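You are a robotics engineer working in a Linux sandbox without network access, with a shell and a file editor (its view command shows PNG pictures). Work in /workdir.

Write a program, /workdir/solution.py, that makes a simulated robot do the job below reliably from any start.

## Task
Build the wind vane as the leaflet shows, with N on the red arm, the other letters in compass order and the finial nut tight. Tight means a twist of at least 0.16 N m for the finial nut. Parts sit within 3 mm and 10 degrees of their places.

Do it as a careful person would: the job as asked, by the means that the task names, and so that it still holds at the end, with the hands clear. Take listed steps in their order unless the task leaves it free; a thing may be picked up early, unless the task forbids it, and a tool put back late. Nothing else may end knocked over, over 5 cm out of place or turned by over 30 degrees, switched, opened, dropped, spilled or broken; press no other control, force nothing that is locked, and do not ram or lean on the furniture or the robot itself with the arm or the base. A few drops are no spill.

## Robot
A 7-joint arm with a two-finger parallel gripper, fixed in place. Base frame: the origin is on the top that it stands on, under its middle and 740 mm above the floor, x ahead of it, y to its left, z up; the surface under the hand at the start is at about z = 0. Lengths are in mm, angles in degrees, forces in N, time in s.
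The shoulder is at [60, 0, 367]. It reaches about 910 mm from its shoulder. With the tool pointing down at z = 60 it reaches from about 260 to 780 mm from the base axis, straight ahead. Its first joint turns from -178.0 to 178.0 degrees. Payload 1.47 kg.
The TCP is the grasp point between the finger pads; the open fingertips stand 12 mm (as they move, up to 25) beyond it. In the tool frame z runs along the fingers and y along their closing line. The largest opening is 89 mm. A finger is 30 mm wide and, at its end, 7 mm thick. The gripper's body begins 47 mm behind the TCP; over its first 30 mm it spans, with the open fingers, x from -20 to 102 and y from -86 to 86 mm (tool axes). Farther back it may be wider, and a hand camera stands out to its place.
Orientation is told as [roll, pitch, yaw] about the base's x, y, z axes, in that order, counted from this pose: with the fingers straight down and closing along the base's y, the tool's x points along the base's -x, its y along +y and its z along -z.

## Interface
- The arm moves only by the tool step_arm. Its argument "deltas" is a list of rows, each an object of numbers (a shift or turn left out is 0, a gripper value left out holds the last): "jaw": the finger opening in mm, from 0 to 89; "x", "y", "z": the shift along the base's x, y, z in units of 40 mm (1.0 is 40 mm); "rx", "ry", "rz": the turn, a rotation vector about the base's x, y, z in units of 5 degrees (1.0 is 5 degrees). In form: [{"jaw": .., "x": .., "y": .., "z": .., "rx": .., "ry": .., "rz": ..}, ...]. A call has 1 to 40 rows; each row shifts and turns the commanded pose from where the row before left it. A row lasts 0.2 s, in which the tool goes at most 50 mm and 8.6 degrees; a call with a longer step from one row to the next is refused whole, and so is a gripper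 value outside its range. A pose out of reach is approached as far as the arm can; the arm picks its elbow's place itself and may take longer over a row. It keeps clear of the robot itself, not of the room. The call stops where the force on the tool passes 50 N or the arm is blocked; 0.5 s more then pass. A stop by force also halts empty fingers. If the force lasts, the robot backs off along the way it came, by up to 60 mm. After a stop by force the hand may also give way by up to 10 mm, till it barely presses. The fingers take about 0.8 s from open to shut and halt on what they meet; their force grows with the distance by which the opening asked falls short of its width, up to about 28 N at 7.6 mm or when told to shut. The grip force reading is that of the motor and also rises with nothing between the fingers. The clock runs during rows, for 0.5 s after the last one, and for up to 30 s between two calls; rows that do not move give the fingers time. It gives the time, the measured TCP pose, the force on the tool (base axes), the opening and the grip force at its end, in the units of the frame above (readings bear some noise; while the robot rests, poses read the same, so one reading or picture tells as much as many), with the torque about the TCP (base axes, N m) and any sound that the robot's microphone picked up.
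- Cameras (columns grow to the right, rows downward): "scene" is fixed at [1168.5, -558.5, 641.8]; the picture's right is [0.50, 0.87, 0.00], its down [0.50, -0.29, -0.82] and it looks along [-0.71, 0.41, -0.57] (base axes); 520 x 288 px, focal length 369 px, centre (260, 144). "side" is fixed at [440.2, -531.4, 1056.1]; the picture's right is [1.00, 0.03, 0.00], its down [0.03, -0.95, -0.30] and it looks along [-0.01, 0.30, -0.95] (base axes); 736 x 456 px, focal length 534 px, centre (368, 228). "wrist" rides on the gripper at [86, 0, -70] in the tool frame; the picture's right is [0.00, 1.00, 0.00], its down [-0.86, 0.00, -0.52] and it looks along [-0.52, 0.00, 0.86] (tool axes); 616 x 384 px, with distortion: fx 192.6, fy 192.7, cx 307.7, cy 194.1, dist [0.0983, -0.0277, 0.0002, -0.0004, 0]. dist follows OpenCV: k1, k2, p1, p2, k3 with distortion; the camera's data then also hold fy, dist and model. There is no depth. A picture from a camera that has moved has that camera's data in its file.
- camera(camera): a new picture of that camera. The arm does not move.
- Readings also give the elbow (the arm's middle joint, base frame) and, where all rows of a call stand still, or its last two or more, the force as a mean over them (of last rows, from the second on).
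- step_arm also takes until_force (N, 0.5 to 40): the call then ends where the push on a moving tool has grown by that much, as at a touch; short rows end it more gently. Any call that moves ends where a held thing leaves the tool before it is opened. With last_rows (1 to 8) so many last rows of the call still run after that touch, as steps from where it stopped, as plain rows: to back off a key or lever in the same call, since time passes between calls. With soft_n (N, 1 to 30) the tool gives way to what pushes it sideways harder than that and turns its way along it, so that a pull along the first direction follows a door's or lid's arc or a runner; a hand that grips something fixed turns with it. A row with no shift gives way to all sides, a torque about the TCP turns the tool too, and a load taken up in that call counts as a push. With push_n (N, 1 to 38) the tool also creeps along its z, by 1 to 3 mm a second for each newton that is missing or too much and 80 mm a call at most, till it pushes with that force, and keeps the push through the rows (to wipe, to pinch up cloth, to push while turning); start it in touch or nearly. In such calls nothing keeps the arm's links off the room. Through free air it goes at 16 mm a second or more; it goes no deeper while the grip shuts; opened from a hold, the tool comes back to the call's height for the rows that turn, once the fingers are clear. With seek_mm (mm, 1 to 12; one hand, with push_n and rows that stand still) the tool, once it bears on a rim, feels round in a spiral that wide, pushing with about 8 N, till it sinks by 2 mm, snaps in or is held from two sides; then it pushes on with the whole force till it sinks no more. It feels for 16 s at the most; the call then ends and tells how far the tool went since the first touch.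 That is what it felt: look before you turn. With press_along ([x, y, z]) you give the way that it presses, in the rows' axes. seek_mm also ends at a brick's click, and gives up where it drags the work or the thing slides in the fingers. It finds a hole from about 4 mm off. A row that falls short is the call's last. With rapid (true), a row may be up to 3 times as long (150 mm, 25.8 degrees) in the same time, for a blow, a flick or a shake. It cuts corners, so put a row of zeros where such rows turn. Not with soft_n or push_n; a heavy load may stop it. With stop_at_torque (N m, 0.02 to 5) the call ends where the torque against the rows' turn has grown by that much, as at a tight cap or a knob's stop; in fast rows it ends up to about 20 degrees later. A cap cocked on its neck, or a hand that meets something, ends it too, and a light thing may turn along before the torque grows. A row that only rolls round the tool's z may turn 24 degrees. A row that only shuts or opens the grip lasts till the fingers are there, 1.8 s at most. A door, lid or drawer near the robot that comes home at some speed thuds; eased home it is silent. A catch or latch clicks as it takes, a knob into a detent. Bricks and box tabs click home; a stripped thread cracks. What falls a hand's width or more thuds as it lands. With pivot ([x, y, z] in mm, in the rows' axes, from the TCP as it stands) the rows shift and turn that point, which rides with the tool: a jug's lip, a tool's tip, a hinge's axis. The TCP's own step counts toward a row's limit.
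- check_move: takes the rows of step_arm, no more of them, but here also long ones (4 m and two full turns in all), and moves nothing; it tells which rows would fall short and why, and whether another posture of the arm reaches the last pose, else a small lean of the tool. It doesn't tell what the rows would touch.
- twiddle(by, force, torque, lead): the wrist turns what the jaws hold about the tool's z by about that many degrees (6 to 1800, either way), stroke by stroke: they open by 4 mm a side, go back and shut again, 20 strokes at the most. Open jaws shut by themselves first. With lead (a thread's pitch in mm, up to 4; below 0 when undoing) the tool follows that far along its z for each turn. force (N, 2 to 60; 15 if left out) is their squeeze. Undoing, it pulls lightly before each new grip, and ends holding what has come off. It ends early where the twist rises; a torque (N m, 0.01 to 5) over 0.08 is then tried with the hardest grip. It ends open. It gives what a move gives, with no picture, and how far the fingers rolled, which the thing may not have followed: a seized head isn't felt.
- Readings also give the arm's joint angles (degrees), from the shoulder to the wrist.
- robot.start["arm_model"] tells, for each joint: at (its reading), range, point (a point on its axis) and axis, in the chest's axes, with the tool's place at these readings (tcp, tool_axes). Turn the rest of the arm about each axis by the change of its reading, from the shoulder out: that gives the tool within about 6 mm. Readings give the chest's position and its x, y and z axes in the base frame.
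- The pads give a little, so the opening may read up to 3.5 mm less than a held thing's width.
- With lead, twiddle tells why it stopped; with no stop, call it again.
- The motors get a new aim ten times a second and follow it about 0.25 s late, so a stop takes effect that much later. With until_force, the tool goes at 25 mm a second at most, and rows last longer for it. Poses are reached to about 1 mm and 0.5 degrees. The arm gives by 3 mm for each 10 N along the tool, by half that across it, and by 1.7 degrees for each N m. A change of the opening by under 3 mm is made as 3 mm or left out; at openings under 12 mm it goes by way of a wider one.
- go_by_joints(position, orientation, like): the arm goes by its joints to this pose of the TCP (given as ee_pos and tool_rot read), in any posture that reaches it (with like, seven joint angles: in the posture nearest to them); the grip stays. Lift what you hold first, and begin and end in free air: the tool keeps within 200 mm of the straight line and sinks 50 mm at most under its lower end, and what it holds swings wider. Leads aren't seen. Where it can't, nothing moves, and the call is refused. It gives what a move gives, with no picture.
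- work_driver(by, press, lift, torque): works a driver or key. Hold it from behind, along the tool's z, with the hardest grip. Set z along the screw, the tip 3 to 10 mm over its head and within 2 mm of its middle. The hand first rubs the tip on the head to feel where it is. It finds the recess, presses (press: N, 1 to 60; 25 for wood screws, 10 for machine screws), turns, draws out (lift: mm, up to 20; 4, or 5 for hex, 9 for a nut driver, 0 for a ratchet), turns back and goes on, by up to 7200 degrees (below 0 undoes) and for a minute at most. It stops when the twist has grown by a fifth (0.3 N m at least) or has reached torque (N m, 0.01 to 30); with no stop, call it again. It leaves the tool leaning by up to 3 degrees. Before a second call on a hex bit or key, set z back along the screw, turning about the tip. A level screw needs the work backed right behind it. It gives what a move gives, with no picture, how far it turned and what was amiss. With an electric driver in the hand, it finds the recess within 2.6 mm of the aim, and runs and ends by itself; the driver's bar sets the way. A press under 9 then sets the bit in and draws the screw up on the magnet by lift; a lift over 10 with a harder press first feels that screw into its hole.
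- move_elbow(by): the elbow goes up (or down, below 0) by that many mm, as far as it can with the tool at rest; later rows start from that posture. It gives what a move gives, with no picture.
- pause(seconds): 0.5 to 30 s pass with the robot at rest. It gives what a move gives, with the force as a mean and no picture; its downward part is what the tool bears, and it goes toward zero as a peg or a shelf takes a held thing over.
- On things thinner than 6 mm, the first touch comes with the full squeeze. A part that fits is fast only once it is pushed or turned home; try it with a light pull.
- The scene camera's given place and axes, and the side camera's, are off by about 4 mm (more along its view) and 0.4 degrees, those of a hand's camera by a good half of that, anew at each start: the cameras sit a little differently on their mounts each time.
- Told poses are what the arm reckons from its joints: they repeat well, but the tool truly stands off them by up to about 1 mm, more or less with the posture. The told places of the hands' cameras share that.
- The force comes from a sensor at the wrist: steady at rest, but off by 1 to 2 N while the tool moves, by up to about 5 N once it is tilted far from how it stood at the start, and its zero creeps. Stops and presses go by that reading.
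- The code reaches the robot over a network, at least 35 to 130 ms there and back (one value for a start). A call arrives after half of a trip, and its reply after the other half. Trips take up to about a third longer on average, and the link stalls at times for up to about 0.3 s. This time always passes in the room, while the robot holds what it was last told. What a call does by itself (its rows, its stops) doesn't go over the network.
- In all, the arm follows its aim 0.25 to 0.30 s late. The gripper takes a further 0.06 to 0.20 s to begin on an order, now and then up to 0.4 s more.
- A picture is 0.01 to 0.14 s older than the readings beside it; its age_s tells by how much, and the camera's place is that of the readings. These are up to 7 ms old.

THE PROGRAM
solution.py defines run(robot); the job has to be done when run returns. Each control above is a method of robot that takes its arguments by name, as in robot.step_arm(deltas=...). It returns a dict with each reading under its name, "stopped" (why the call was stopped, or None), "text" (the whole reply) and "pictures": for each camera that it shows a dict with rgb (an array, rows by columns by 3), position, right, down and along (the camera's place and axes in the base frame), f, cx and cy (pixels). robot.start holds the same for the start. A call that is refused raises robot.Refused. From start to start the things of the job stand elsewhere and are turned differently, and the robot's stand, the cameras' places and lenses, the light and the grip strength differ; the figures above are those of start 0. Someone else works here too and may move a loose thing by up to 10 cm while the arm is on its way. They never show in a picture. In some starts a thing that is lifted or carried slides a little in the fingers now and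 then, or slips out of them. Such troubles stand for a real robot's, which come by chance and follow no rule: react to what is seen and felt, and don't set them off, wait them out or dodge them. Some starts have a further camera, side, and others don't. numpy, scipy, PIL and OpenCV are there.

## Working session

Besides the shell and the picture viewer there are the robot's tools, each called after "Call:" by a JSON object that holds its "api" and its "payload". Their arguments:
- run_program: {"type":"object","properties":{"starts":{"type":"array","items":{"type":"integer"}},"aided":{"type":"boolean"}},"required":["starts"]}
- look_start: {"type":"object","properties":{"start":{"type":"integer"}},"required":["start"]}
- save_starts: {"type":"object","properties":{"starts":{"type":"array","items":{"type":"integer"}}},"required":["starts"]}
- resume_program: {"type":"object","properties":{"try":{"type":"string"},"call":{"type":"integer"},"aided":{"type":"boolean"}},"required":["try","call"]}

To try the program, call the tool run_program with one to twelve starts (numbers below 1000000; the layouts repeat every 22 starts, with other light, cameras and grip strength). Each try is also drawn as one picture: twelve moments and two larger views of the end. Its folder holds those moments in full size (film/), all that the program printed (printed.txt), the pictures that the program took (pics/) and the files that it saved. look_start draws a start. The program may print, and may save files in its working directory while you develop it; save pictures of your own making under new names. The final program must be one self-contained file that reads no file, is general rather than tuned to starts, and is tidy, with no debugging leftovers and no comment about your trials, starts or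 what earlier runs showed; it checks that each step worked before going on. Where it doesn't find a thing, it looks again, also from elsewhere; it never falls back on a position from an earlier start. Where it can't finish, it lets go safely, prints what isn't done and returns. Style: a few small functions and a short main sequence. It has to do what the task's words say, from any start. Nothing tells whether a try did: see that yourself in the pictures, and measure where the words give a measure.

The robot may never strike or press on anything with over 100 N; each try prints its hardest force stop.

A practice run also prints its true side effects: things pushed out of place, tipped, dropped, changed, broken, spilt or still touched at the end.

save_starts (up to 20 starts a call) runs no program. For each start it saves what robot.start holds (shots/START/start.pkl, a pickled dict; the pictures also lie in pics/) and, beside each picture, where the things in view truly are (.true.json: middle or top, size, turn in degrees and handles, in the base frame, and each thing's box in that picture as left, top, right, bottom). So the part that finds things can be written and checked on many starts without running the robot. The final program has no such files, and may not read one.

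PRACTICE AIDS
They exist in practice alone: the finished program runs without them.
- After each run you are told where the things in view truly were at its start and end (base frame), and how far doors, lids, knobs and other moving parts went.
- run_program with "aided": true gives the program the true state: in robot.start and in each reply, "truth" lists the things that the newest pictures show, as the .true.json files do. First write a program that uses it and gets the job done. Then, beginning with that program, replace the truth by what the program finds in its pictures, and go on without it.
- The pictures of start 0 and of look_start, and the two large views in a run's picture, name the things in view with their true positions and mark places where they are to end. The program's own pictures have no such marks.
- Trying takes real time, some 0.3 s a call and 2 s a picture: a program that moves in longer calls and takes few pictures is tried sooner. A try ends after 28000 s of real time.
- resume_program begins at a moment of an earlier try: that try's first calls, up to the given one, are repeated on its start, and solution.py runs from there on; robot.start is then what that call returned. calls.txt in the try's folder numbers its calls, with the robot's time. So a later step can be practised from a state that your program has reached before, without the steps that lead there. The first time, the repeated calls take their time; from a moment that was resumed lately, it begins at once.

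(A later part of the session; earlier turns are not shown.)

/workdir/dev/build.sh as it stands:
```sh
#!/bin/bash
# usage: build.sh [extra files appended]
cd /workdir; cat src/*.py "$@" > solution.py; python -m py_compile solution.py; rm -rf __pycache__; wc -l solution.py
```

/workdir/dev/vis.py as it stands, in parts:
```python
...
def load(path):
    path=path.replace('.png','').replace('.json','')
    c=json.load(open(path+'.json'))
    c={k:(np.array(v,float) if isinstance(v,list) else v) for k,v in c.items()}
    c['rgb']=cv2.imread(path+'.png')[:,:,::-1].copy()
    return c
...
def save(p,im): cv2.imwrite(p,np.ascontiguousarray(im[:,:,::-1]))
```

```bash
cd /workdir; python - <<'E'
import pickle
s=pickle.load(open('shots/0/start.pkl','rb')); m=s['arm_model']
print([j['range'] for j in (m['joints'] if 'joints' in m else m)])
E
dev/build.sh; python -m pyflakes solution.py 2>&1 | head; awk 'length>120' solution.py | head; grep -n "truth\|open(\|pickle\|DEV" solution.py; sed -n 1,40p solution.py; diff /tmp/final_a.py solution.py
```

```text
1958 solution.py
python3.13: No module named pyflakes
"""Builds the wind vane of the leaflet.

Every thing on the bench has a model made of convex pieces, which is fitted to the hand
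camera's pictures. Grasps and paths are planned against these models. Each part is looked at,
picked, looked at in the hand, felt onto its seat and looked at again. Lengths are in mm,
angles in degrees; a pose is a 4 x 4 matrix in the base frame.
"""
from collections import Counter, namedtuple
from contextlib import suppress
from functools import cache, cached_property, partial
from itertools import islice, product

import cv2
import numpy as np
from scipy.sparse.csgraph import dijkstra
from scipy.spatial import ConvexHull, cKDTree
from scipy.spatial.transform import Rotation

X, Y, Z = np.eye(3)
inverse, norm = np.linalg.inv, np.linalg.norm
RANDOM = np.random.default_rng(1)


class Trouble(Exception):
    """A step did not work out."""


# ---------------------------------------------------------------- poses

def unit(v):
    return v / (norm(v, axis=-1, keepdims=True) + 1e-12)


def spin(axis, degrees):
    """Rotation matrices about the x, y or z axis (0, 1, 2)."""
    angle = np.radians(degrees)
    i, j = (axis + 1) % 3, (axis + 2) % 3
    R = np.zeros(np.shape(angle) + (3, 3))
    R[..., axis, axis] = 1
    R[..., i, i] = R[..., j, j] = np.cos(angle)
345c345
<     def ways(self, *path, clear=12):
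---
>     def ways(self, *path, leeway=0):
348c348
<         ease = slack(q)
---
>         ease, clear = slack(q), 12 - leeway
352,353c352,353
<                 ease = np.where(gap(frames(q)[:, 6], goal)[0] < 0.5, np.minimum(ease, play(q)), 0)
<             good = (ease > 0) & (self.arm_room(q) > clear)
---
>                 ease = np.where(gap(frames(q)[:, 6], goal)[0] < 0.5, np.minimum(ease, play(q)), -np.inf)
>             good = (ease > -leeway) & (self.arm_room(q) > clear)
603c603,604
< STEPS = ['N', 'E', 'W', 'S', 'bearing', 'hub', 'scoop 1', 'scoop 2', 'scoop 3', 'cover', 'vane', 'nut']
---
> SCOOPS = ['scoop 1', 'scoop 2', 'scoop 3']
> STEPS = ['N', 'E', 'W', 'S', 'bearing', 'hub', *SCOOPS, 'cover', 'vane', 'nut']
647a649,674
> def stray(things):
>     """How far the hub, which spins freely, has to turn to stand as in the leaflet."""
>     return min(turn_between(things['hub'], seats(things, 'hub'))[:, 2], key=abs)
> 
> 
> def turning_path(things, hold, tool):
>     """The way on of a hand that holds a scoop and turns the hub right. None without room for it."""
>     space = Space(without(things, 'hub', *SCOOPS))
>     *arc, end = things['hub'] @ yawed(np.linspace(0, stray(things), 5)) @ inverse(things['hub']) @ tool
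>     away = end, backed(end, HOVER)
>     if passable(space, hold._replace(opening=hold.width), (*arc, end)) and passable(space, hold, away):
>         return *arc, *away
> 
> 
> def turning_grips(things):
>     """Scoops on the hub by which it can be turned right, each with a hold and the hand's path."""
>     for name in SCOOPS:
>         space = Space(without(things, name))
>         options = usable(space, holds('scoop'), things[name])
>         for row in np.argsort(options.cost)[:120:4]:
>             hold, tool = some(options, row), things[name] @ options.tool[row]
>             if passable(space, hold, (backed(tool, HOVER), tool)) and (path := turning_path(things, hold, tool)):
>                 yield hold.cost, name, hold, (backed(tool, HOVER), *path)
>                 break
> 
> 
774c801
<         return self.note(self.robot.step_arm(deltas=[{'rz': float(degrees) / 5 / count}] * count, until_force=3,
---
>         return self.note(self.robot.step_arm(deltas=[{'rz': float(degrees) / 5 / count}] * count, until_force=5,
811c838
<             nodes = route(space, shape, self.joints, *space.ways(*path, clear=9), floor, peril)
---
>             nodes = route(space, shape, self.joints, *space.ways(*path, leeway=3), floor, peril)
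1261c1288
< LOOKALIKES = [[['board'], ['rest']], [['N'], ['vane'], ['nut'], ['scoop 1', 'scoop 2', 'scoop 3']],
---
> LOOKALIKES = [[['board'], ['rest']], [['N'], ['vane'], ['nut'], SCOOPS],
1564c1591
< def grip(scene, name, hold):
---
> def grip(scene, name, hold, path=None):
1567c1594
<     path = pick_path(Space(without(scene.things, name)), name, hold, lying)
---
>     path = path or pick_path(Space(without(scene.things, name)), name, hold, lying)
1754c1781
<     """Turns the hub, which spins freely, by the scoop in the hand to stand as in the leaflet. Returns the motion."""
---
>     """Turns the hub by the scoop in the hand to stand as in the leaflet. Returns the motion."""
1756,1760c1783,1784
<     stray = min(turn_between(hub, seats(scene.things, 'hub'))[:, 2], key=abs)
<     end = hub @ yawed(stray) @ inverse(hub) @ start
<     fixed = without(scene.things, 'hub', *[name for name in STEPS if carrier(name) == 'hub'])
<     if abs(stray) > 3 and not arm.slipped() and passable(Space(fixed), hold, (start, end, backed(end, HOVER))):
<         arm.orbit(hub[:3, 3], stray)
---
>     if abs(stray(scene.things)) > 3 and not arm.slipped() and turning_path(scene.things, hold, start):
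>         arm.orbit(hub[:3, 3], stray(scene.things))
1764a1789,1802
> def right_hub(scene):
>     """Takes hold of a scoop again and turns back the hub, which has spun away."""
>     if not (grips := [*turning_grips(scene.things)]):
>         raise Trouble('no room to turn the hub back')
>     _, name, hold, path = min(grips)
>     try:
>         grip(scene, name, hold, path)
>         scene.arm.tare()
>         turn_hub(scene, hold)
>         release(scene, name, hold, scene.things[name])
>     finally:
>         scene.review(middle_of('hub', scene.things['hub']))
> 
> 
1910c1948,1953
<             advance(scene, name)
---
>             # Once the vane is on, it would turn along with the hub.
>             if name in ('cover', 'vane') and abs(stray(scene.things)) > 7 and tries['turns'] < 4:
>                 tries['turns'] += 1
>                 right_hub(scene)
>             else:
>                 advance(scene, name)Traceback (most recent call last):
  File "<stdin>", line 3, in <module>
TypeError: string indices must be integers, not 'str'
```

```bash
cd /workdir; python - <<'E'
import pickle
s=pickle.load(open('shots/0/start.pkl','rb')); print(str(s['arm_model'])[:1500])
E
cp -r src /tmp/src_056; cp solution.py /tmp/final_b.py; md5sum solution.py
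```

```text
{'at': [-71.86, 42.31, 86.25, 120.17, -47.44, 65.72, -142.8], 'range': [[-175.0, 175.0], [-116.0, 118.0], [-175.0, 175.0], [-3.0, 181.0], [-175.0, 175.0], [-95.0, 178.0], [-175.0, 175.0]], 'point': [[60.0, 0.0, 0.0], [60.0, 0.0, 0.0], [121.4, -187.4, 216.7], [172.0, -173.5, 214.4], [472.7, -17.6, 121.9], [472.7, -17.6, 121.9], [533.4, 28.3, 25.0]], 'axis': [[0.0, 0.0, 1.0], [0.9503, 0.3114, 0.0], [0.2096, -0.6397, 0.7395], [-0.1676, 0.7216, 0.6717], [0.7275, 0.5503, -0.4098], [-0.6034, 0.7974, -0.0003], [0.0014, 0.0007, -1.0]], 'slides': [False, False, False, False, False, False, False], 'tcp': [533.7, 28.4, -124.8], 'tool_axes': [[-1.0, 0.0015, -0.0014], [0.0015, 1.0, 0.0007], [0.0014, 0.0007, -1.0]]}
cde062936090e0a83367e4eac3552c2b  solution.py
```

Call:
{"api": "run_program", "payload": {"starts": [212,213,214,215,216,217,218,219,220,221,222,223], "aided": false}}

```text
start 212: the program ran to its end; ended at 1651 s after 970 calls; force stops 0; side effects: none; picture: runs/056_start212/film.png
truly, at the start (base frame, mm): north letter middle [892.0, 46.0, 27.0], turned -133.0 degrees; east letter middle [803.0, -110.0, 27.0], turned 113.0 degrees; south letter middle [583.0, -235.0, 27.0], turned -26.0 degrees; west letter middle [724.0, 95.0, 27.0], turned -174.0 degrees; ball bearing middle [777.0, 98.0, 5.0], turned -109.0 degrees; cup hub middle [722.0, -164.0, 11.0], turned -167.0 degrees; wind scoop middle [283.0, 91.0, 9.0], turned 33.0 degrees; wind scoop middle [272.0, 12.0, 17.0], turned -22.0 degrees; wind scoop middle [353.0, -214.0, 9.0], turned 142.0 degrees; hub cover middle [233.0, -203.0, 15.0], turned 68.0 degrees; fish vane middle [425.0, 135.0, 32.0], turned 0.0 degrees; finial nut middle [323.0, -332.0,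 14.0], turned 158.0 degrees; leaflet middle [667.0, -375.0, 133.0], turned -178.0 degrees
truly, at the end (base frame, mm): north letter middle [548.0, -140.0, 41.0], turned -180.0 degrees; east letter middle [444.0, -35.0, 41.0], turned -180.0 degrees; south letter middle [548.0, 70.0, 41.0], turned -180.0 degrees; west letter middle [653.0, -35.0, 41.0], turned -180.0 degrees; ball bearing middle [548.0, -35.0, 55.0], turned 99.0 degrees; cup hub middle [549.0, -35.0, 71.0], turned 57.0 degrees; wind scoop middle [507.0, -58.0, 86.0], turned -153.0 degrees; wind scoop middle [590.0, -60.0, 85.0], turned -33.0 degrees; wind scoop middle [549.0, 14.0, 85.0], turned 87.0 degrees; hub cover middle [549.0, -35.0, 97.0], turned 176.0 degrees; fish vane middle [560.0, -35.0, 132.0], turned 180.0 degrees; finial nut middle [549.0, -35.0, 148.0], turned -66.0 degrees; compass cross middle [549.0, -35.0, 73.0], turned 180.0 degrees; leaflet middle [667.0, -375.0, 133.0], turned -178.0 degrees; vane rest middle [512.0, 155.0, 12.0], turned -178.0 degrees; cup board middle [308.0, -30.0, 10.0], turned 148.0 degrees
N: the held thing left the tool; the commanded pose is now the measured one
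The wind vane is built.

start 213: the program ran to its end; ended at 1672 s after 940 calls; force stops 0; side effects: none; picture: runs/056_start213/film.png
truly, at the start (base frame, mm): north letter middle [722.0, 157.0, 27.0], turned 32.0 degrees; east letter middle [810.0, 28.0, 27.0], turned 148.0 degrees; south letter middle [890.0, 109.0, 27.0], turned 169.0 degrees; west letter middle [753.0, -2.0, 27.0], turned 87.0 degrees; ball bearing middle [673.0, -214.0, 5.0], turned -153.0 degrees; cup hub middle [850.0, -115.0, 11.0], turned -158.0 degrees; wind scoop middle [291.0, 122.0, 9.0], turned -139.0 degrees; wind scoop middle [371.0, 152.0, 9.0], turned 76.0 degrees; wind scoop middle [293.0, -28.0, 21.0], turned 81.0 degrees; hub cover middle [238.0, -277.0, 15.0], turned -27.0 degrees; fish vane middle [543.0, 133.0, 32.0], turned 176.0 degrees; finial nut middle [431.0, -218.0, 14.0], turned -52.0 degrees; leaflet middle [643.0, -372.0, 133.0], turned -178.0 degrees; compass cross middle [550.0, -35.0, 73.0], turned -180.0 degrees; cup board middle [333.0, -68.0, 10.0], turned -175.0 degrees; vane rest middle [544.0, 133.0, 12.0], turned 176.0 degrees
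truly, at the end (base frame, mm): north letter middle [549.0, -141.0, 41.0], turned -179.0 degrees; east letter middle [443.0, -36.0, 41.0], turned -179.0 degrees; south letter middle [548.0, 69.0, 41.0], turned -180.0 degrees; west letter middle [653.0, -36.0, 41.0], turned -180.0 degrees; ball bearing middle [548.0, -36.0, 55.0], turned 57.0 degrees; cup hub middle [549.0, -36.0, 71.0], turned -64.0 degrees; wind scoop middle [506.0, -59.0, 85.0], turned -154.0 degrees; wind scoop middle [590.0, -61.0, 85.0], turned -34.0 degrees; wind scoop middle [550.0, 12.0, 85.0], turned 86.0 degrees; hub cover middle [548.0, -36.0, 97.0], turned 10.0 degrees; fish vane middle [559.0, -36.0, 132.0], turned 180.0 degrees; finial nut middle [548.0, -36.0, 148.0], turned 169.0 degrees; compass cross middle [548.0, -36.0, 73.0], turned 180.0 degrees; leaflet middle [643.0, -372.0, 133.0], turned -178.0 degrees; vane rest middle [544.0, 133.0, 12.0], turned 176.0 degrees; cup board middle [333.0, -68.0, 10.0], turned -175.0 degrees
bearing: the jaws missed it
bearing: it is not where it was
The wind vane is built.

start 214: the program ran to its end; ended at 1874 s after 1084 calls; force stops 0; side effects: none; picture: runs/056_start214/film.png
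truly, at the start (base frame, mm): north letter middle [349.0, 48.0, 27.0], turned 52.0 degrees; east letter middle [203.0, -34.0, 27.0], turned -136.0 degrees; south letter middle [283.0, 91.0, 27.0], turned -3.0 degrees; west letter middle [348.0, -34.0, 27.0], turned 127.0 degrees; ball bearing middle [394.0, 341.0, 5.0], turned -82.0 degrees; cup hub middle [177.0, 108.0, 11.0], turned 36.0 degrees; wind scoop middle [732.0, 240.0, 21.0], turned -142.0 degrees; wind scoop middle [741.0, 397.0, 10.0], turned 135.0 degrees; wind scoop middle [568.0, 562.0, 9.0], turned 76.0 degrees; hub cover middle [463.0, 507.0, 15.0], turned -127.0 degrees; fish vane middle [585.0, 37.0, 32.0], turned 50.0 degrees; finial nut middle [469.0, 417.0, 14.0], turned 161.0 degrees; leaflet middle [241.0, 368.0, 133.0], turned 53.0 degrees; compass cross middle [470.0, 166.0, 73.0], turned 45.0 degrees
truly, at the end (base frame, mm): north letter middle [396.0, 240.0, 41.0], turned 44.0 degrees; east letter middle [544.0, 240.0, 41.0], turned 45.0 degrees; south letter middle [544.0, 92.0, 41.0], turned 45.0 degrees; west letter middle [396.0, 91.0, 41.0], turned -135.0 degrees; ball bearing middle [470.0, 166.0, 55.0], turned 4.0 degrees; cup hub middle [470.0, 166.0, 71.0], turned -78.0 degrees; wind scoop middle [483.0, 212.0, 85.0], turned 72.0 degrees; wind scoop middle [503.0, 131.0, 85.0], turned -48.0 degrees; wind scoop middle [423.0, 154.0, 85.0], turned -168.0 degrees; hub cover middle [470.0, 166.0, 97.0], turned -75.0 degrees; fish vane middle [462.0, 158.0, 132.0], turned 45.0 degrees; finial nut middle [470.0, 166.0, 148.0], turned 119.0 degrees; compass cross middle [470.0, 166.0, 73.0], turned 45.0 degrees; vane rest middle [584.0, 37.0, 12.0], turned 50.0 degrees;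 cup board middle [716.0, 280.0, 10.0], turned 36.0 degrees; leaflet middle [241.0, 368.0, 133.0], turned 53.0 degrees
scoop 2: the jaws missed it
scoop 2: the jaws missed it
scoop 2: the jaws missed it
The wind vane is built.

start 215: the program ran to its end; ended at 1630 s after 895 calls; force stops 0; side effects: none; picture: runs/056_start215/film.png
truly, at the start (base frame, mm): north letter middle [293.0, 37.0, 27.0], turned -72.0 degrees; east letter middle [368.0, -33.0, 27.0], turned -103.0 degrees; south letter middle [203.0, -69.0, 27.0], turned 19.0 degrees; west letter middle [269.0, 258.0, 27.0], turned 16.0 degrees; ball bearing middle [248.0, -39.0, 5.0], turned -16.0 degrees; cup hub middle [220.0, 79.0, 11.0], turned 170.0 degrees; wind scoop middle [574.0, 280.0, 29.0], turned 71.0 degrees; wind scoop middle [645.0, 132.0, 9.0], turned -179.0 degrees; wind scoop middle [601.0, 486.0, 9.0], turned -5.0 degrees; hub cover middle [356.0, 556.0, 15.0], turned 117.0 degrees; fish vane middle [514.0, 36.0, 32.0], turned 48.0 degrees; finial nut middle [514.0, 455.0, 14.0], turned 85.0 degrees; vane rest middle [513.0, 36.0, 12.0], turned 48.0 degrees; compass cross middle [399.0, 166.0, 73.0], turned 45.0 degrees; cup board middle [569.0, 300.0, 10.0], turned 58.0 degrees
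truly, at the end (base frame, mm): north letter middle [322.0, 240.0, 41.0], turned 45.0 degrees; east letter middle [471.0, 240.0, 41.0], turned 45.0 degrees; south letter middle [471.0, 92.0, 41.0], turned 45.0 degrees; west letter middle [322.0, 92.0, 41.0], turned -136.0 degrees; ball bearing middle [396.0, 166.0, 55.0], turned -130.0 degrees; cup hub middle [397.0, 166.0, 71.0], turned -76.0 degrees; wind scoop middle [432.0, 133.0, 85.0], turned -46.0 degrees; wind scoop middle [351.0, 152.0, 85.0], turned -166.0 degrees; wind scoop middle [408.0, 213.0, 85.0], turned 74.0 degrees; hub cover middle [397.0, 166.0, 97.0], turned 76.0 degrees; fish vane middle [389.0, 159.0, 132.0], turned 45.0 degrees; finial nut middle [396.0, 166.0, 148.0], turned -148.0 degrees; compass cross middle [396.0, 166.0, 73.0], turned 45.0 degrees; vane rest middle [513.0, 36.0, 12.0], turned 48.0 degrees; cup board middle [569.0, 300.0, 10.0], turned 58.0 degrees
The wind vane is built.

start 216: the program ran to its end; ended at 1685 s after 968 calls; force stops 0; side effects: none; picture: runs/056_start216/film.png
truly, at the start (base frame, mm): north letter middle [362.0, 22.0, 27.0], turned 89.0 degrees; east letter middle [207.0, 128.0, 27.0], turned 124.0 degrees; south letter middle [440.0, -70.0, 27.0], turned -104.0 degrees; west letter middle [564.0, 18.0, 27.0], turned -120.0 degrees; ball bearing middle [267.0, -152.0, 5.0], turned 5.0 degrees; cup hub middle [241.0, 63.0, 11.0], turned 21.0 degrees; wind scoop middle [684.0, 211.0, 9.0], turned -44.0 degrees; wind scoop middle [745.0, 296.0, 9.0], turned 27.0 degrees; wind scoop middle [570.0, 280.0, 9.0], turned 141.0 degrees; hub cover middle [721.0, 449.0, 15.0], turned 108.0 degrees; fish vane middle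 [556.0, 82.0, 32.0], turned 45.0 degrees; finial nut middle [451.0, 533.0, 14.0], turned -152.0 degrees; vane rest middle [555.0, 81.0, 12.0], turned 45.0 degrees; compass cross middle [435.0, 202.0, 73.0], turned 45.0 degrees
truly, at the end (base frame, mm): north letter middle [359.0, 275.0, 41.0], turned 45.0 degrees; east letter middle [508.0, 275.0, 41.0], turned 45.0 degrees; south letter middle [508.0, 127.0, 41.0], turned 45.0 degrees; west letter middle [360.0, 126.0, 41.0], turned -135.0 degrees; ball bearing middle [433.0, 201.0, 55.0], turned -5.0 degrees; cup hub middle [433.0, 200.0, 71.0], turned -76.0 degrees; wind scoop middle [387.0, 187.0, 85.0], turned -166.0 degrees; wind scoop middle [445.0, 247.0, 85.0], turned 74.0 degrees; wind scoop middle [468.0, 167.0, 85.0], turned -46.0 degrees; hub cover middle [433.0, 201.0, 97.0], turned -66.0 degrees; fish vane middle [426.0, 193.0, 132.0], turned 45.0 degrees; finial nut middle [433.0, 201.0, 148.0], turned -70.0 degrees; compass cross middle [433.0, 201.0, 73.0], turned 45.0 degrees; vane rest middle [555.0, 81.0, 12.0], turned 45.0 degrees; cup board middle [573.0, 373.0, 10.0], turned 55.0 degrees
The wind vane is built.

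start 217: the program ran to its end; ended at 1898 s after 1096 calls; force stops 0; side effects: none; picture: runs/056_start217/film.png
truly, at the start (base frame, mm): north letter middle [731.0, -85.0, 27.0], turned -154.0 degrees; east letter middle [688.0, -298.0, 27.0], turned 122.0 degrees; south letter middle [807.0, 59.0, 27.0], turned 60.0 degrees; west letter middle [735.0, -203.0, 27.0], turned -71.0 degrees; ball bearing middle [730.0, 58.0, 5.0], turned -43.0 degrees; cup hub middle [759.0, -12.0, 11.0], turned 16.0 degrees; wind scoop middle [483.0, -302.0, 9.0], turned -169.0 degrees; wind scoop middle [189.0, -178.0, 9.0], turned 104.0 degrees; wind scoop middle [343.0, -124.0, 21.0], turned 22.0 degrees; hub cover middle [377.0, -312.0, 15.0], turned -101.0 degrees; fish vane middle [456.0, 56.0, 32.0], turned 170.0 degrees; finial nut middle [211.0, -304.0, 14.0], turned 162.0 degrees; cup board middle [277.0, -115.0, 10.0], turned -174.0 degrees
truly, at the end (base frame, mm): north letter middle [550.0, -240.0, 41.0], turned 179.0 degrees; east letter middle [445.0, -135.0, 41.0], turned 180.0 degrees; south letter middle [550.0, -31.0, 41.0], turned 180.0 degrees; west letter middle [655.0, -136.0, 41.0], turned 0.0 degrees; ball bearing middle [550.0, -135.0, 55.0], turned 13.0 degrees; cup hub middle [550.0, -135.0, 71.0], turned -179.0 degrees; wind scoop middle [593.0, -157.0, 85.0], turned -29.0 degrees; wind scoop middle [510.0, -162.0, 85.0], turned -149.0 degrees; wind scoop middle [548.0, -87.0, 85.0], turned 91.0 degrees; hub cover middle [550.0, -135.0, 97.0], turned 55.0 degrees; fish vane middle [561.0, -135.0, 132.0], turned -180.0 degrees; finial nut middle [550.0, -135.0, 148.0], turned 137.0 degrees; compass cross middle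 [550.0, -135.0, 73.0], turned 180.0 degrees; leaflet middle [667.0, -455.0, 133.0], turned -180.0 degrees; vane rest middle [516.0, 51.0, 12.0], turned 174.0 degrees; cup board middle [277.0, -115.0, 10.0], turned -174.0 degrees
scoop 1: it is not where it was
scoop 3: it slipped out
The wind vane is built.

start 218: the program ran to its end; ended at 1690 s after 941 calls; force stops 0; side effects: none; picture: runs/056_start218/film.png
truly, at the start (base frame, mm): north letter middle [634.0, -97.0, 27.0], turned -166.0 degrees; east letter middle [624.0, 44.0, 27.0], turned -6.0 degrees; south letter middle [774.0, -52.0, 27.0], turned -157.0 degrees; west letter middle [863.0, -119.0, 27.0], turned -25.0 degrees; ball bearing middle [652.0, 2.0, 5.0], turned 167.0 degrees; cup hub middle [673.0, -189.0, 11.0], turned 6.0 degrees; wind scoop middle [261.0, 41.0, 9.0], turned -173.0 degrees; wind scoop middle [278.0, -284.0, 9.0], turned -3.0 degrees; wind scoop middle [253.0, 16.0, 9.0], turned -2.0 degrees; hub cover middle [37.0, -313.0, 15.0], turned 74.0 degrees; fish vane middle [472.0, 35.0, 32.0], turned 179.0 degrees; finial nut middle [174.0, -235.0, 14.0], turned 74.0 degrees; compass cross middle [450.0, -135.0, 73.0], turned -180.0 degrees; vane rest middle [425.0, 42.0, 12.0], turned 174.0 degrees; cup board middle [227.0, -102.0, 10.0], turned -178.0 degrees; leaflet middle [531.0, -456.0, 133.0], turned 177.0 degrees
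truly, at the end (base frame, mm): north letter middle [447.0, -239.0, 41.0], turned -180.0 degrees; east letter middle [343.0, -134.0, 41.0], turned 180.0 degrees; south letter middle [448.0, -29.0, 41.0], turned -180.0 degrees; west letter middle [552.0, -135.0, 41.0], turned -179.0 degrees; ball bearing middle [448.0, -134.0, 55.0], turned 47.0 degrees; cup hub middle [448.0, -134.0, 71.0], turned -180.0 degrees; wind scoop middle [407.0, -160.0, 85.0], turned -150.0 degrees; wind scoop middle [446.0, -86.0, 85.0], turned 90.0 degrees; wind scoop middle [491.0, -156.0, 85.0], turned -30.0 degrees; hub cover middle [448.0, -134.0, 97.0], turned 15.0 degrees; fish vane middle [459.0, -134.0, 132.0], turned -180.0 degrees; finial nut middle [448.0, -134.0, 148.0], turned -89.0 degrees; compass cross middle [448.0, -134.0, 73.0], turned 180.0 degrees; leaflet middle [531.0, -456.0, 133.0], turned 177.0 degrees; vane rest middle [425.0, 43.0, 12.0], turned 174.0 degrees; cup board middle [227.0, -102.0, 10.0], turned -178.0 degrees
scoop 2: the hand met something
The wind vane is built.

start 219: the program ran to its end; ended at 1688 s after 939 calls; force stops 0; side effects: none; picture: runs/056_start219/film.png
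truly, at the start (base frame, mm): north letter middle [279.0, -52.0, 27.0], turned 81.0 degrees; east letter middle [322.0, 245.0, 27.0], turned 27.0 degrees; south letter middle [416.0, -61.0, 27.0], turned -97.0 degrees; west letter middle [263.0, 16.0, 27.0], turned -83.0 degrees; ball bearing middle [378.0, 36.0, 5.0], turned -28.0 degrees; cup hub middle [352.0, -39.0, 11.0], turned 137.0 degrees; wind scoop middle [680.0, 255.0, 21.0], turned -174.0 degrees; wind scoop middle [762.0, 299.0, 9.0], turned 62.0 degrees; wind scoop middle [659.0, 480.0, 9.0], turned -46.0 degrees; hub cover middle [490.0, 421.0, 15.0], turned 6.0 degrees; fish vane middle [586.0, 37.0, 32.0], turned -136.0 degrees; finial nut middle [809.0, 243.0, 14.0], turned -9.0 degrees; vane rest middle [572.0, 3.0, 12.0], turned 50.0 degrees; compass cross middle [470.0, 166.0, 73.0], turned 45.0 degrees
truly, at the end (base frame, mm): north letter middle [395.0, 240.0, 41.0], turned 46.0 degrees; east letter middle [543.0, 240.0, 41.0], turned 45.0 degrees; south letter middle [543.0, 92.0, 41.0], turned 45.0 degrees; west letter middle [394.0, 92.0, 41.0], turned -136.0 degrees; ball bearing middle [468.0, 166.0, 55.0], turned 52.0 degrees; cup hub middle [468.0, 166.0, 71.0], turned -82.0 degrees; wind scoop middle [484.0, 212.0, 85.0], turned 68.0 degrees; wind scoop middle [421.0, 157.0, 85.0], turned -171.0 degrees; wind scoop middle [499.0, 129.0, 85.0], turned -52.0 degrees; hub cover middle [468.0, 165.0, 97.0], turned 125.0 degrees; fish vane middle [461.0, 158.0, 132.0], turned 45.0 degrees; finial nut middle [468.0, 166.0, 148.0], turned -139.0 degrees; compass cross middle [468.0, 166.0, 73.0], turned 45.0 degrees; vane rest middle [572.0, 3.0, 12.0], turned 50.0 degrees; cup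 board middle [651.0, 308.0, 10.0], turned 46.0 degrees
The wind vane is built.

start 220: the program ran to its end; ended at 1777 s after 982 calls; force stops 0; side effects: none; picture: runs/056_start220/film.png
truly, at the start (base frame, mm): north letter middle [248.0, -95.0, 27.0], turned -136.0 degrees; east letter middle [208.0, -215.0, 27.0], turned 151.0 degrees; south letter middle [294.0, -231.0, 27.0], turned 45.0 degrees; west letter middle [290.0, 54.0, 27.0], turned 64.0 degrees; ball bearing middle [88.0, -290.0, 5.0], turned -33.0 degrees; cup hub middle [249.0, -26.0, 11.0], turned -86.0 degrees; wind scoop middle [561.0, -293.0, 9.0], turned 103.0 degrees; wind scoop middle [703.0, -302.0, 25.0], turned 78.0 degrees; wind scoop middle [765.0, 49.0, 9.0], turned -12.0 degrees; hub cover middle [643.0, 15.0, 15.0], turned -147.0 degrees; fish vane middle [380.0, -289.0, 32.0], turned 172.0 degrees; finial nut middle [779.0, -233.0, 14.0], turned 165.0 degrees; vane rest middle [441.0, -286.0, 12.0], turned -7.0 degrees; compass cross middle [450.0, -115.0, 73.0], turned 0.0 degrees
truly, at the end (base frame, mm): north letter middle [447.0, -9.0, 41.0], turned 0.0 degrees; east letter middle [551.0, -113.0, 41.0], turned 0.0 degrees; south letter middle [446.0, -218.0, 41.0], turned 0.0 degrees; west letter middle [341.0, -113.0, 41.0], turned -180.0 degrees; ball bearing middle [446.0, -113.0, 55.0], turned -172.0 degrees; cup hub middle [446.0, -113.0, 71.0], turned -121.0 degrees; wind scoop middle [487.0, -87.0, 86.0], turned 30.0 degrees; wind scoop middle [404.0, -90.0, 85.0], turned 150.0 degrees; wind scoop middle [448.0, -162.0, 85.0], turned -91.0 degrees; hub cover middle [446.0, -114.0, 97.0], turned -21.0 degrees; fish vane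 middle [435.0, -113.0, 132.0], turned 0.0 degrees; finial nut middle [446.0, -113.0, 148.0], turned 54.0 degrees; compass cross middle [446.0, -113.0, 73.0], turned 0.0 degrees; vane rest middle [441.0, -286.0, 12.0], turned -7.0 degrees; cup board middle [655.0, -204.0, 10.0], turned -4.0 degrees; leaflet middle [355.0, 225.0, 133.0], turned 9.0 degrees
bearing: the held thing left the tool; the commanded pose is now the measured one
The wind vane is built.

start 221: the program ran to its end; ended at 1966 s after 1109 calls; force stops 0; side effects: none; picture: runs/056_start221/film.png
truly, at the start (base frame, mm): north letter middle [690.0, -62.0, 27.0], turned -101.0 degrees; east letter middle [568.0, -313.0, 27.0], turned -72.0 degrees; south letter middle [627.0, -71.0, 27.0], turned 129.0 degrees; west letter middle [681.0, 4.0, 27.0], turned -71.0 degrees; ball bearing middle [683.0, -153.0, 5.0], turned -101.0 degrees; cup hub middle [814.0, -30.0, 11.0], turned -111.0 degrees; wind scoop middle [91.0, -219.0, 9.0], turned -30.0 degrees; wind scoop middle [282.0, -76.0, 9.0], turned 78.0 degrees; wind scoop middle [152.0, -312.0, 9.0], turned 19.0 degrees; hub cover middle [305.0, -311.0, 15.0], turned -92.0 degrees; fish vane middle [294.0, 24.0, 25.0], turned -177.0 degrees; finial nut middle [159.0, -244.0, 14.0], turned -176.0 degrees; vane rest middle [460.0, 33.0, 12.0], turned -177.0 degrees; compass cross middle [450.0, -135.0, 73.0], turned -180.0 degrees; cup board middle [205.0, -115.0, 10.0], turned -180.0 degrees
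truly, at the end (base frame, mm): north letter middle [450.0, -240.0, 41.0], turned 179.0 degrees; east letter middle [345.0, -135.0, 41.0], turned 180.0 degrees; south letter middle [450.0, -30.0, 41.0], turned 178.0 degrees; west letter middle [555.0, -136.0, 41.0], turned 1.0 degrees; ball bearing middle [450.0, -135.0, 55.0], turned -101.0 degrees; cup hub middle [449.0, -135.0, 71.0], turned -62.0 degrees; wind scoop middle [449.0, -87.0, 85.0], turned 88.0 degrees; wind scoop middle [491.0, -159.0, 85.0], turned -32.0 degrees; wind scoop middle [407.0, -159.0, 85.0], turned -153.0 degrees; hub cover middle [450.0, -135.0, 97.0], turned -100.0 degrees; fish vane middle [461.0, -135.0, 132.0], turned 180.0 degrees; finial nut middle [450.0, -135.0, 148.0], turned -154.0 degrees; compass cross middle [450.0, -135.0, 73.0], turned 180.0 degrees; leaflet middle [478.0, -471.0, 133.0], turned -175.0 degrees; vane rest middle [460.0, 33.0, 12.0], turned -177.0 degrees; cup board middle [205.0, -115.0, 10.0], turned -180.0 degrees
bearing: it is not where it was
bearing: it is not where it was
hub: it slipped out
cover: the held thing left the tool; the commanded pose is now the measured one
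The wind vane is built.

start 222: the program ran to its end; ended at 1794 s after 942 calls; force stops 0; side effects: none; picture: runs/056_start222/film.png
truly, at the start (base frame, mm): north letter middle [664.0, -315.0, 27.0], turned -137.0 degrees; east letter middle [464.0, -387.0, 27.0], turned -56.0 degrees; south letter middle [767.0, -461.0, 27.0], turned 47.0 degrees; west letter middle [759.0, -182.0, 27.0], turned -152.0 degrees; ball bearing middle [691.0, -446.0, 5.0], turned 106.0 degrees; cup hub middle [745.0, -332.0, 11.0], turned 14.0 degrees; wind scoop middle [293.0, 57.0, 16.0], turned -131.0 degrees; wind scoop middle [376.0, -69.0, 9.0], turned 55.0 degrees; wind scoop middle [332.0, -290.0, 9.0], turned 170.0 degrees; hub cover middle [194.0, -117.0, 15.0], turned -65.0 degrees; fish vane middle [521.0, 35.0, 20.0], turned 152.0 degrees; finial nut middle [379.0, 143.0, 14.0], turned -63.0 degrees; cup board middle [313.0, -17.0, 10.0], turned 127.0 degrees; compass cross middle [506.0, -201.0, 73.0], turned 135.0 degrees; vane rest middle [627.0, -82.0, 12.0], turned 135.0 degrees
truly, at the end (base frame, mm): north letter middle [430.0, -275.0, 41.0], turned 135.0 degrees; east letter middle [430.0, -127.0, 41.0], turned 135.0 degrees; south letter middle [578.0, -127.0, 41.0], turned 135.0 degrees; west letter middle [578.0, -275.0, 41.0], turned 135.0 degrees; ball bearing middle [504.0, -201.0, 55.0], turned 83.0 degrees; cup hub middle [504.0, -201.0, 71.0], turned 12.0 degrees; wind scoop middle [516.0, -247.0, 85.0], turned -78.0 degrees; wind scoop middle [538.0, -167.0, 85.0], turned 42.0 degrees; wind scoop middle [457.0, -188.0, 85.0], turned 162.0 degrees; hub cover middle [504.0, -201.0, 97.0], turned 55.0 degrees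; fish vane middle [512.0, -209.0, 132.0], turned 135.0 degrees; finial nut middle [504.0, -201.0, 148.0], turned 87.0 degrees; compass cross middle [504.0, -201.0, 73.0], turned 135.0 degrees; vane rest middle [627.0, -82.0, 12.0], turned 135.0 degrees; leaflet middle [313.0, -477.0, 133.0], turned 130.0 degrees; cup board middle [313.0, -17.0, 10.0], turned 127.0 degrees
The wind vane is built.

start 223: the program ran to its end; ended at 1862 s after 1040 calls; force stops 0; side effects: none; picture: runs/056_start223/film.png
truly, at the start (base frame, mm): north letter middle [683.0, -309.0, 27.0], turned 146.0 degrees; east letter middle [762.0, -65.0, 27.0], turned -122.0 degrees; south letter middle [776.0, -224.0, 27.0], turned 46.0 degrees; west letter middle [702.0, -96.0, 27.0], turned 84.0 degrees; ball bearing middle [778.0, 10.0, 5.0], turned 37.0 degrees; cup hub middle [804.0, -153.0, 11.0], turned -160.0 degrees; wind scoop middle [315.0, -128.0, 21.0], turned -47.0 degrees; wind scoop middle [289.0, 24.0, 9.0], turned 94.0 degrees; wind scoop middle [577.0, -282.0, 9.0], turned 23.0 degrees; hub cover middle [230.0, -341.0, 15.0], turned 62.0 degrees; fish vane middle [516.0, 71.0, 20.0], turned -174.0 degrees; finial nut middle [132.0, -198.0, 14.0], turned -179.0 degrees; vane rest middle [540.0, 27.0, 12.0], turned 179.0 degrees; compass cross middle [550.0, -135.0, 73.0], turned -180.0 degrees
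truly, at the end (base frame, mm): north letter middle [550.0, -240.0, 41.0], turned 179.0 degrees; east letter middle [445.0, -135.0, 41.0], turned 179.0 degrees; south letter middle [550.0, -30.0, 41.0], turned 180.0 degrees; west letter middle [655.0, -135.0, 41.0], turned 0.0 degrees; ball bearing middle [550.0, -135.0, 55.0], turned -163.0 degrees; cup hub middle [550.0, -135.0, 71.0], turned -64.0 degrees; wind scoop middle [551.0, -86.0, 85.0], turned 86.0 degrees; wind scoop middle [507.0, -157.0, 85.0], turned -154.0 degrees; wind scoop middle [591.0, -160.0, 85.0], turned -34.0 degrees; hub cover middle [550.0, -135.0, 97.0], turned -149.0 degrees; fish vane middle [561.0, -135.0, 132.0], turned 180.0 degrees; finial nut middle [550.0, -135.0, 148.0], turned -27.0 degrees; compass cross middle [550.0, -135.0, 73.0], turned 180.0 degrees; leaflet middle [568.0, -468.0, 133.0], turned 177.0 degrees; vane rest middle [540.0, 27.0, 12.0], turned 179.0 degrees; cup board middle [298.0, -187.0, 10.0], turned 171.0 degrees
The wind vane is built.
```

```bash
cd /workdir; md5sum solution.py runs/056_start2{12,23}/solution.py /tmp/final_b.py; grep -n "truth\|open(\|pickle\|DEV\|import " solution.py; grep -n "#" solution.py | grep -v "# -----"; python - <<'E'
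from PIL import Image
ims=[Image.open(f'/workdir/runs/056_start{s}/film.png').convert('RGB') for s in range(212,224)]
print(ims[0].size)
import glob,os
print(sorted(os.listdir('/workdir/runs/056_start212/film')))
W=Image.new('RGB',(4*462,3*288))
for i,s in enumerate(range(212,224)):
    f=sorted(glob.glob(f'/workdir/runs/056_start{s}/pics/*_wrist.png'),key=lambda f:int(os.path.basename(f).split('_')[0]))
    if f:
        im=Image.open(f[-1]).convert('RGB').crop((154,70,462,262)).resize((462,288),Image.LANCZOS); W.paste(im,(i%4*462,i//4*288))
W.save('/tmp/ends.png')
E
for s in $(seq 212 223); do echo $s $(grep -c twiddle runs/056_start$s/calls.txt); done | xargs
```

```text
cde062936090e0a83367e4eac3552c2b  solution.py
cde062936090e0a83367e4eac3552c2b  runs/056_start212/solution.py
cde062936090e0a83367e4eac3552c2b  runs/056_start223/solution.py
cde062936090e0a83367e4eac3552c2b  /tmp/final_b.py
8:from collections import Counter, namedtuple
9:from contextlib import suppress
10:from functools import cache, cached_property, partial
11:from itertools import islice, product
13:import cv2
14:import numpy as np
15:from scipy.sparse.csgraph import dijkstra
16:from scipy.spatial import ConvexHull, cKDTree
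17:from scipy.spatial.transform import Rotation
445:# tool: its pose in the frame of the held part; aim: the same before the jaws have squared the part up.
447:# place: where the part is let go; end: the pose that it then settles into.
461:# Where a part can be pinched: middle, closing line, width, how deep the pads go (best first), cost.
610:# A part may slide down in the fingers by SAG, so it is carried to a LOFT above its place.
874:# offsets: of the joints' readings; error: in how the camera sits; clarity: how plainly its pictures show edges.
1093:# Limits of hue (degrees), strength, lightness and redness (logs of ratios).
1112:# Turns that leave a thing's silhouette much the same.
1948:            # Once the vane is on, it would turn along with the hub.
(1280, 1000)
['00_0s.png', '01_48s.png', '02_113s.png', '03_175s.png', '04_271s.png', '05_377s.png', '06_578s.png', '07_751s.png', '08_928s.png', '09_1145s.png', '10_1336s.png', '11_1651s.png']
212 6 213 6 214 6 215 6 216 6 217 6 218 6 219 6 220 6 221 6 222 6 223 7
```

View /workdir/runs/056_start221/film.png

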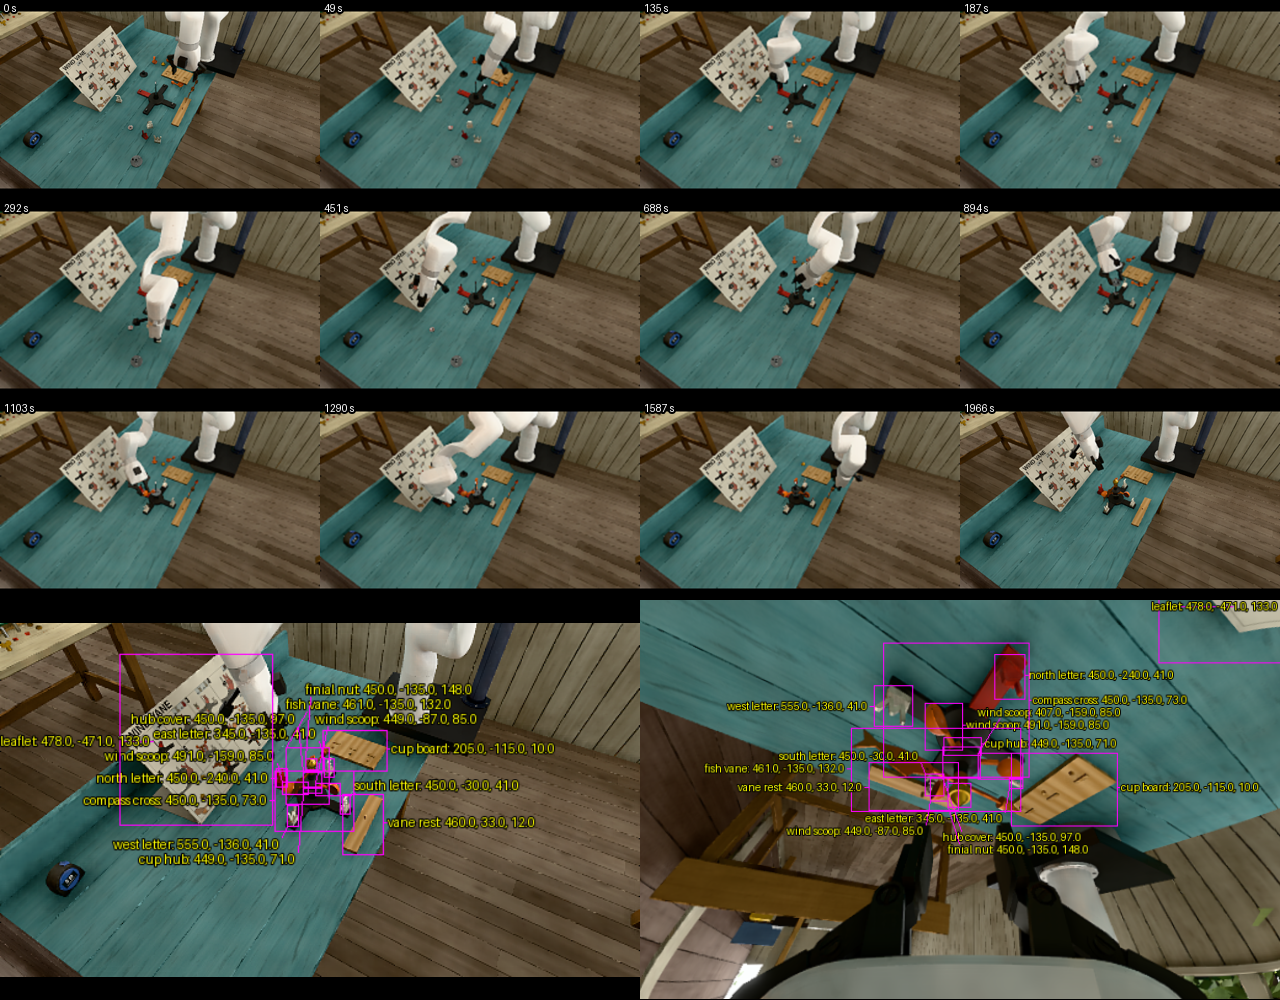

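View /tmp/ends.png

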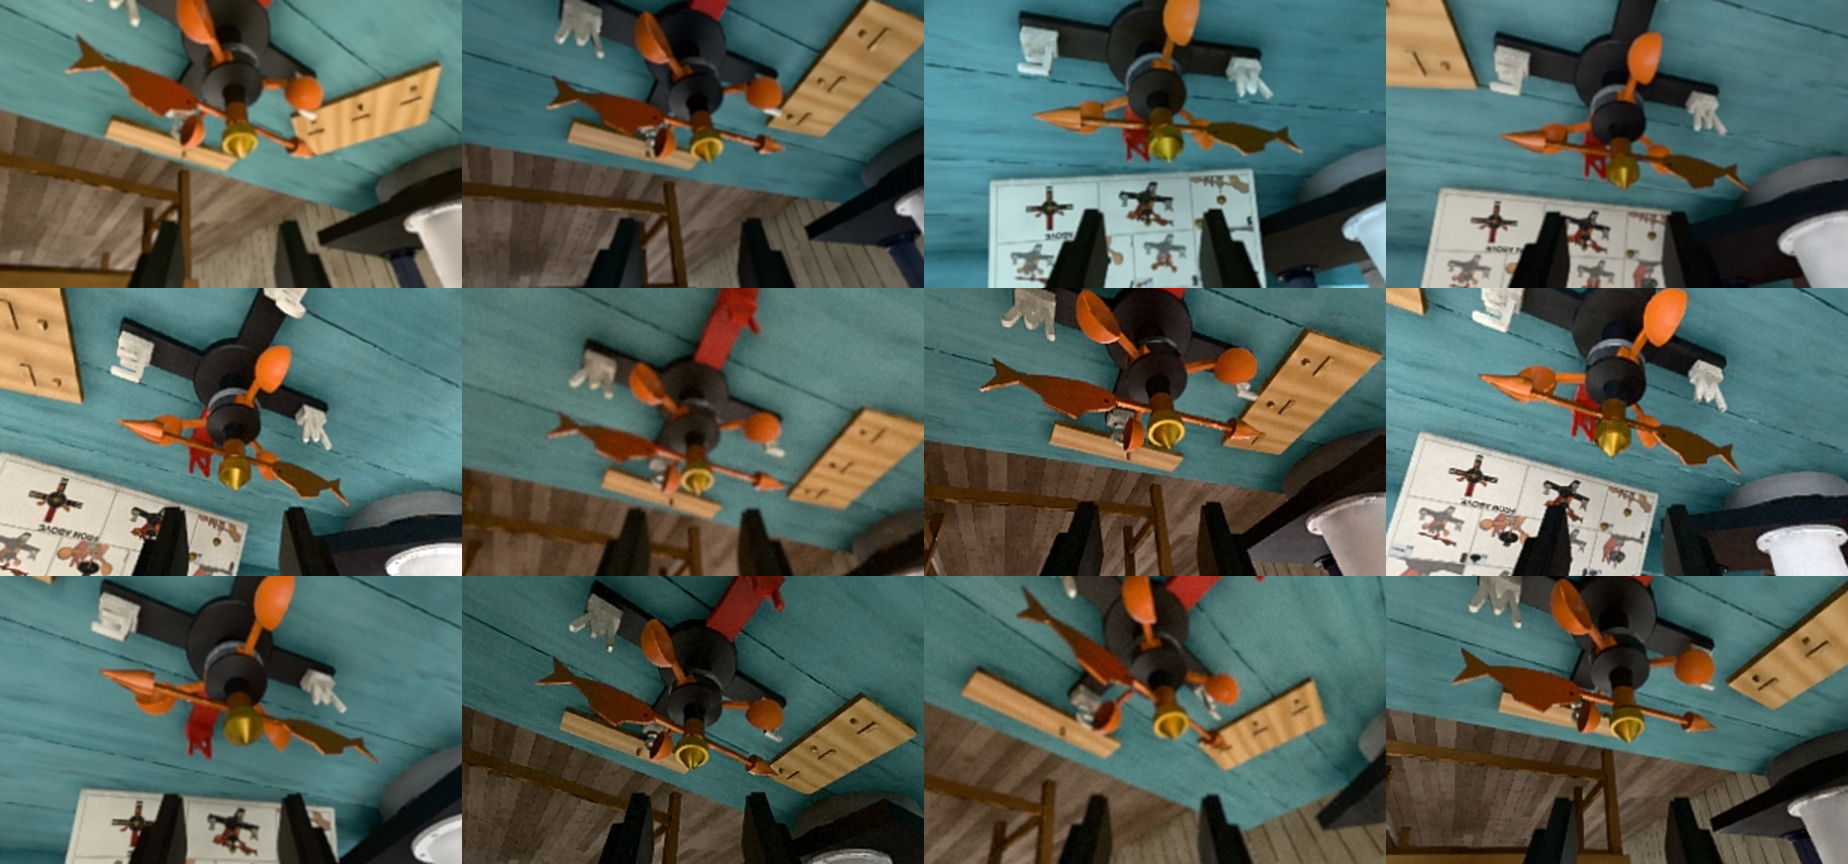

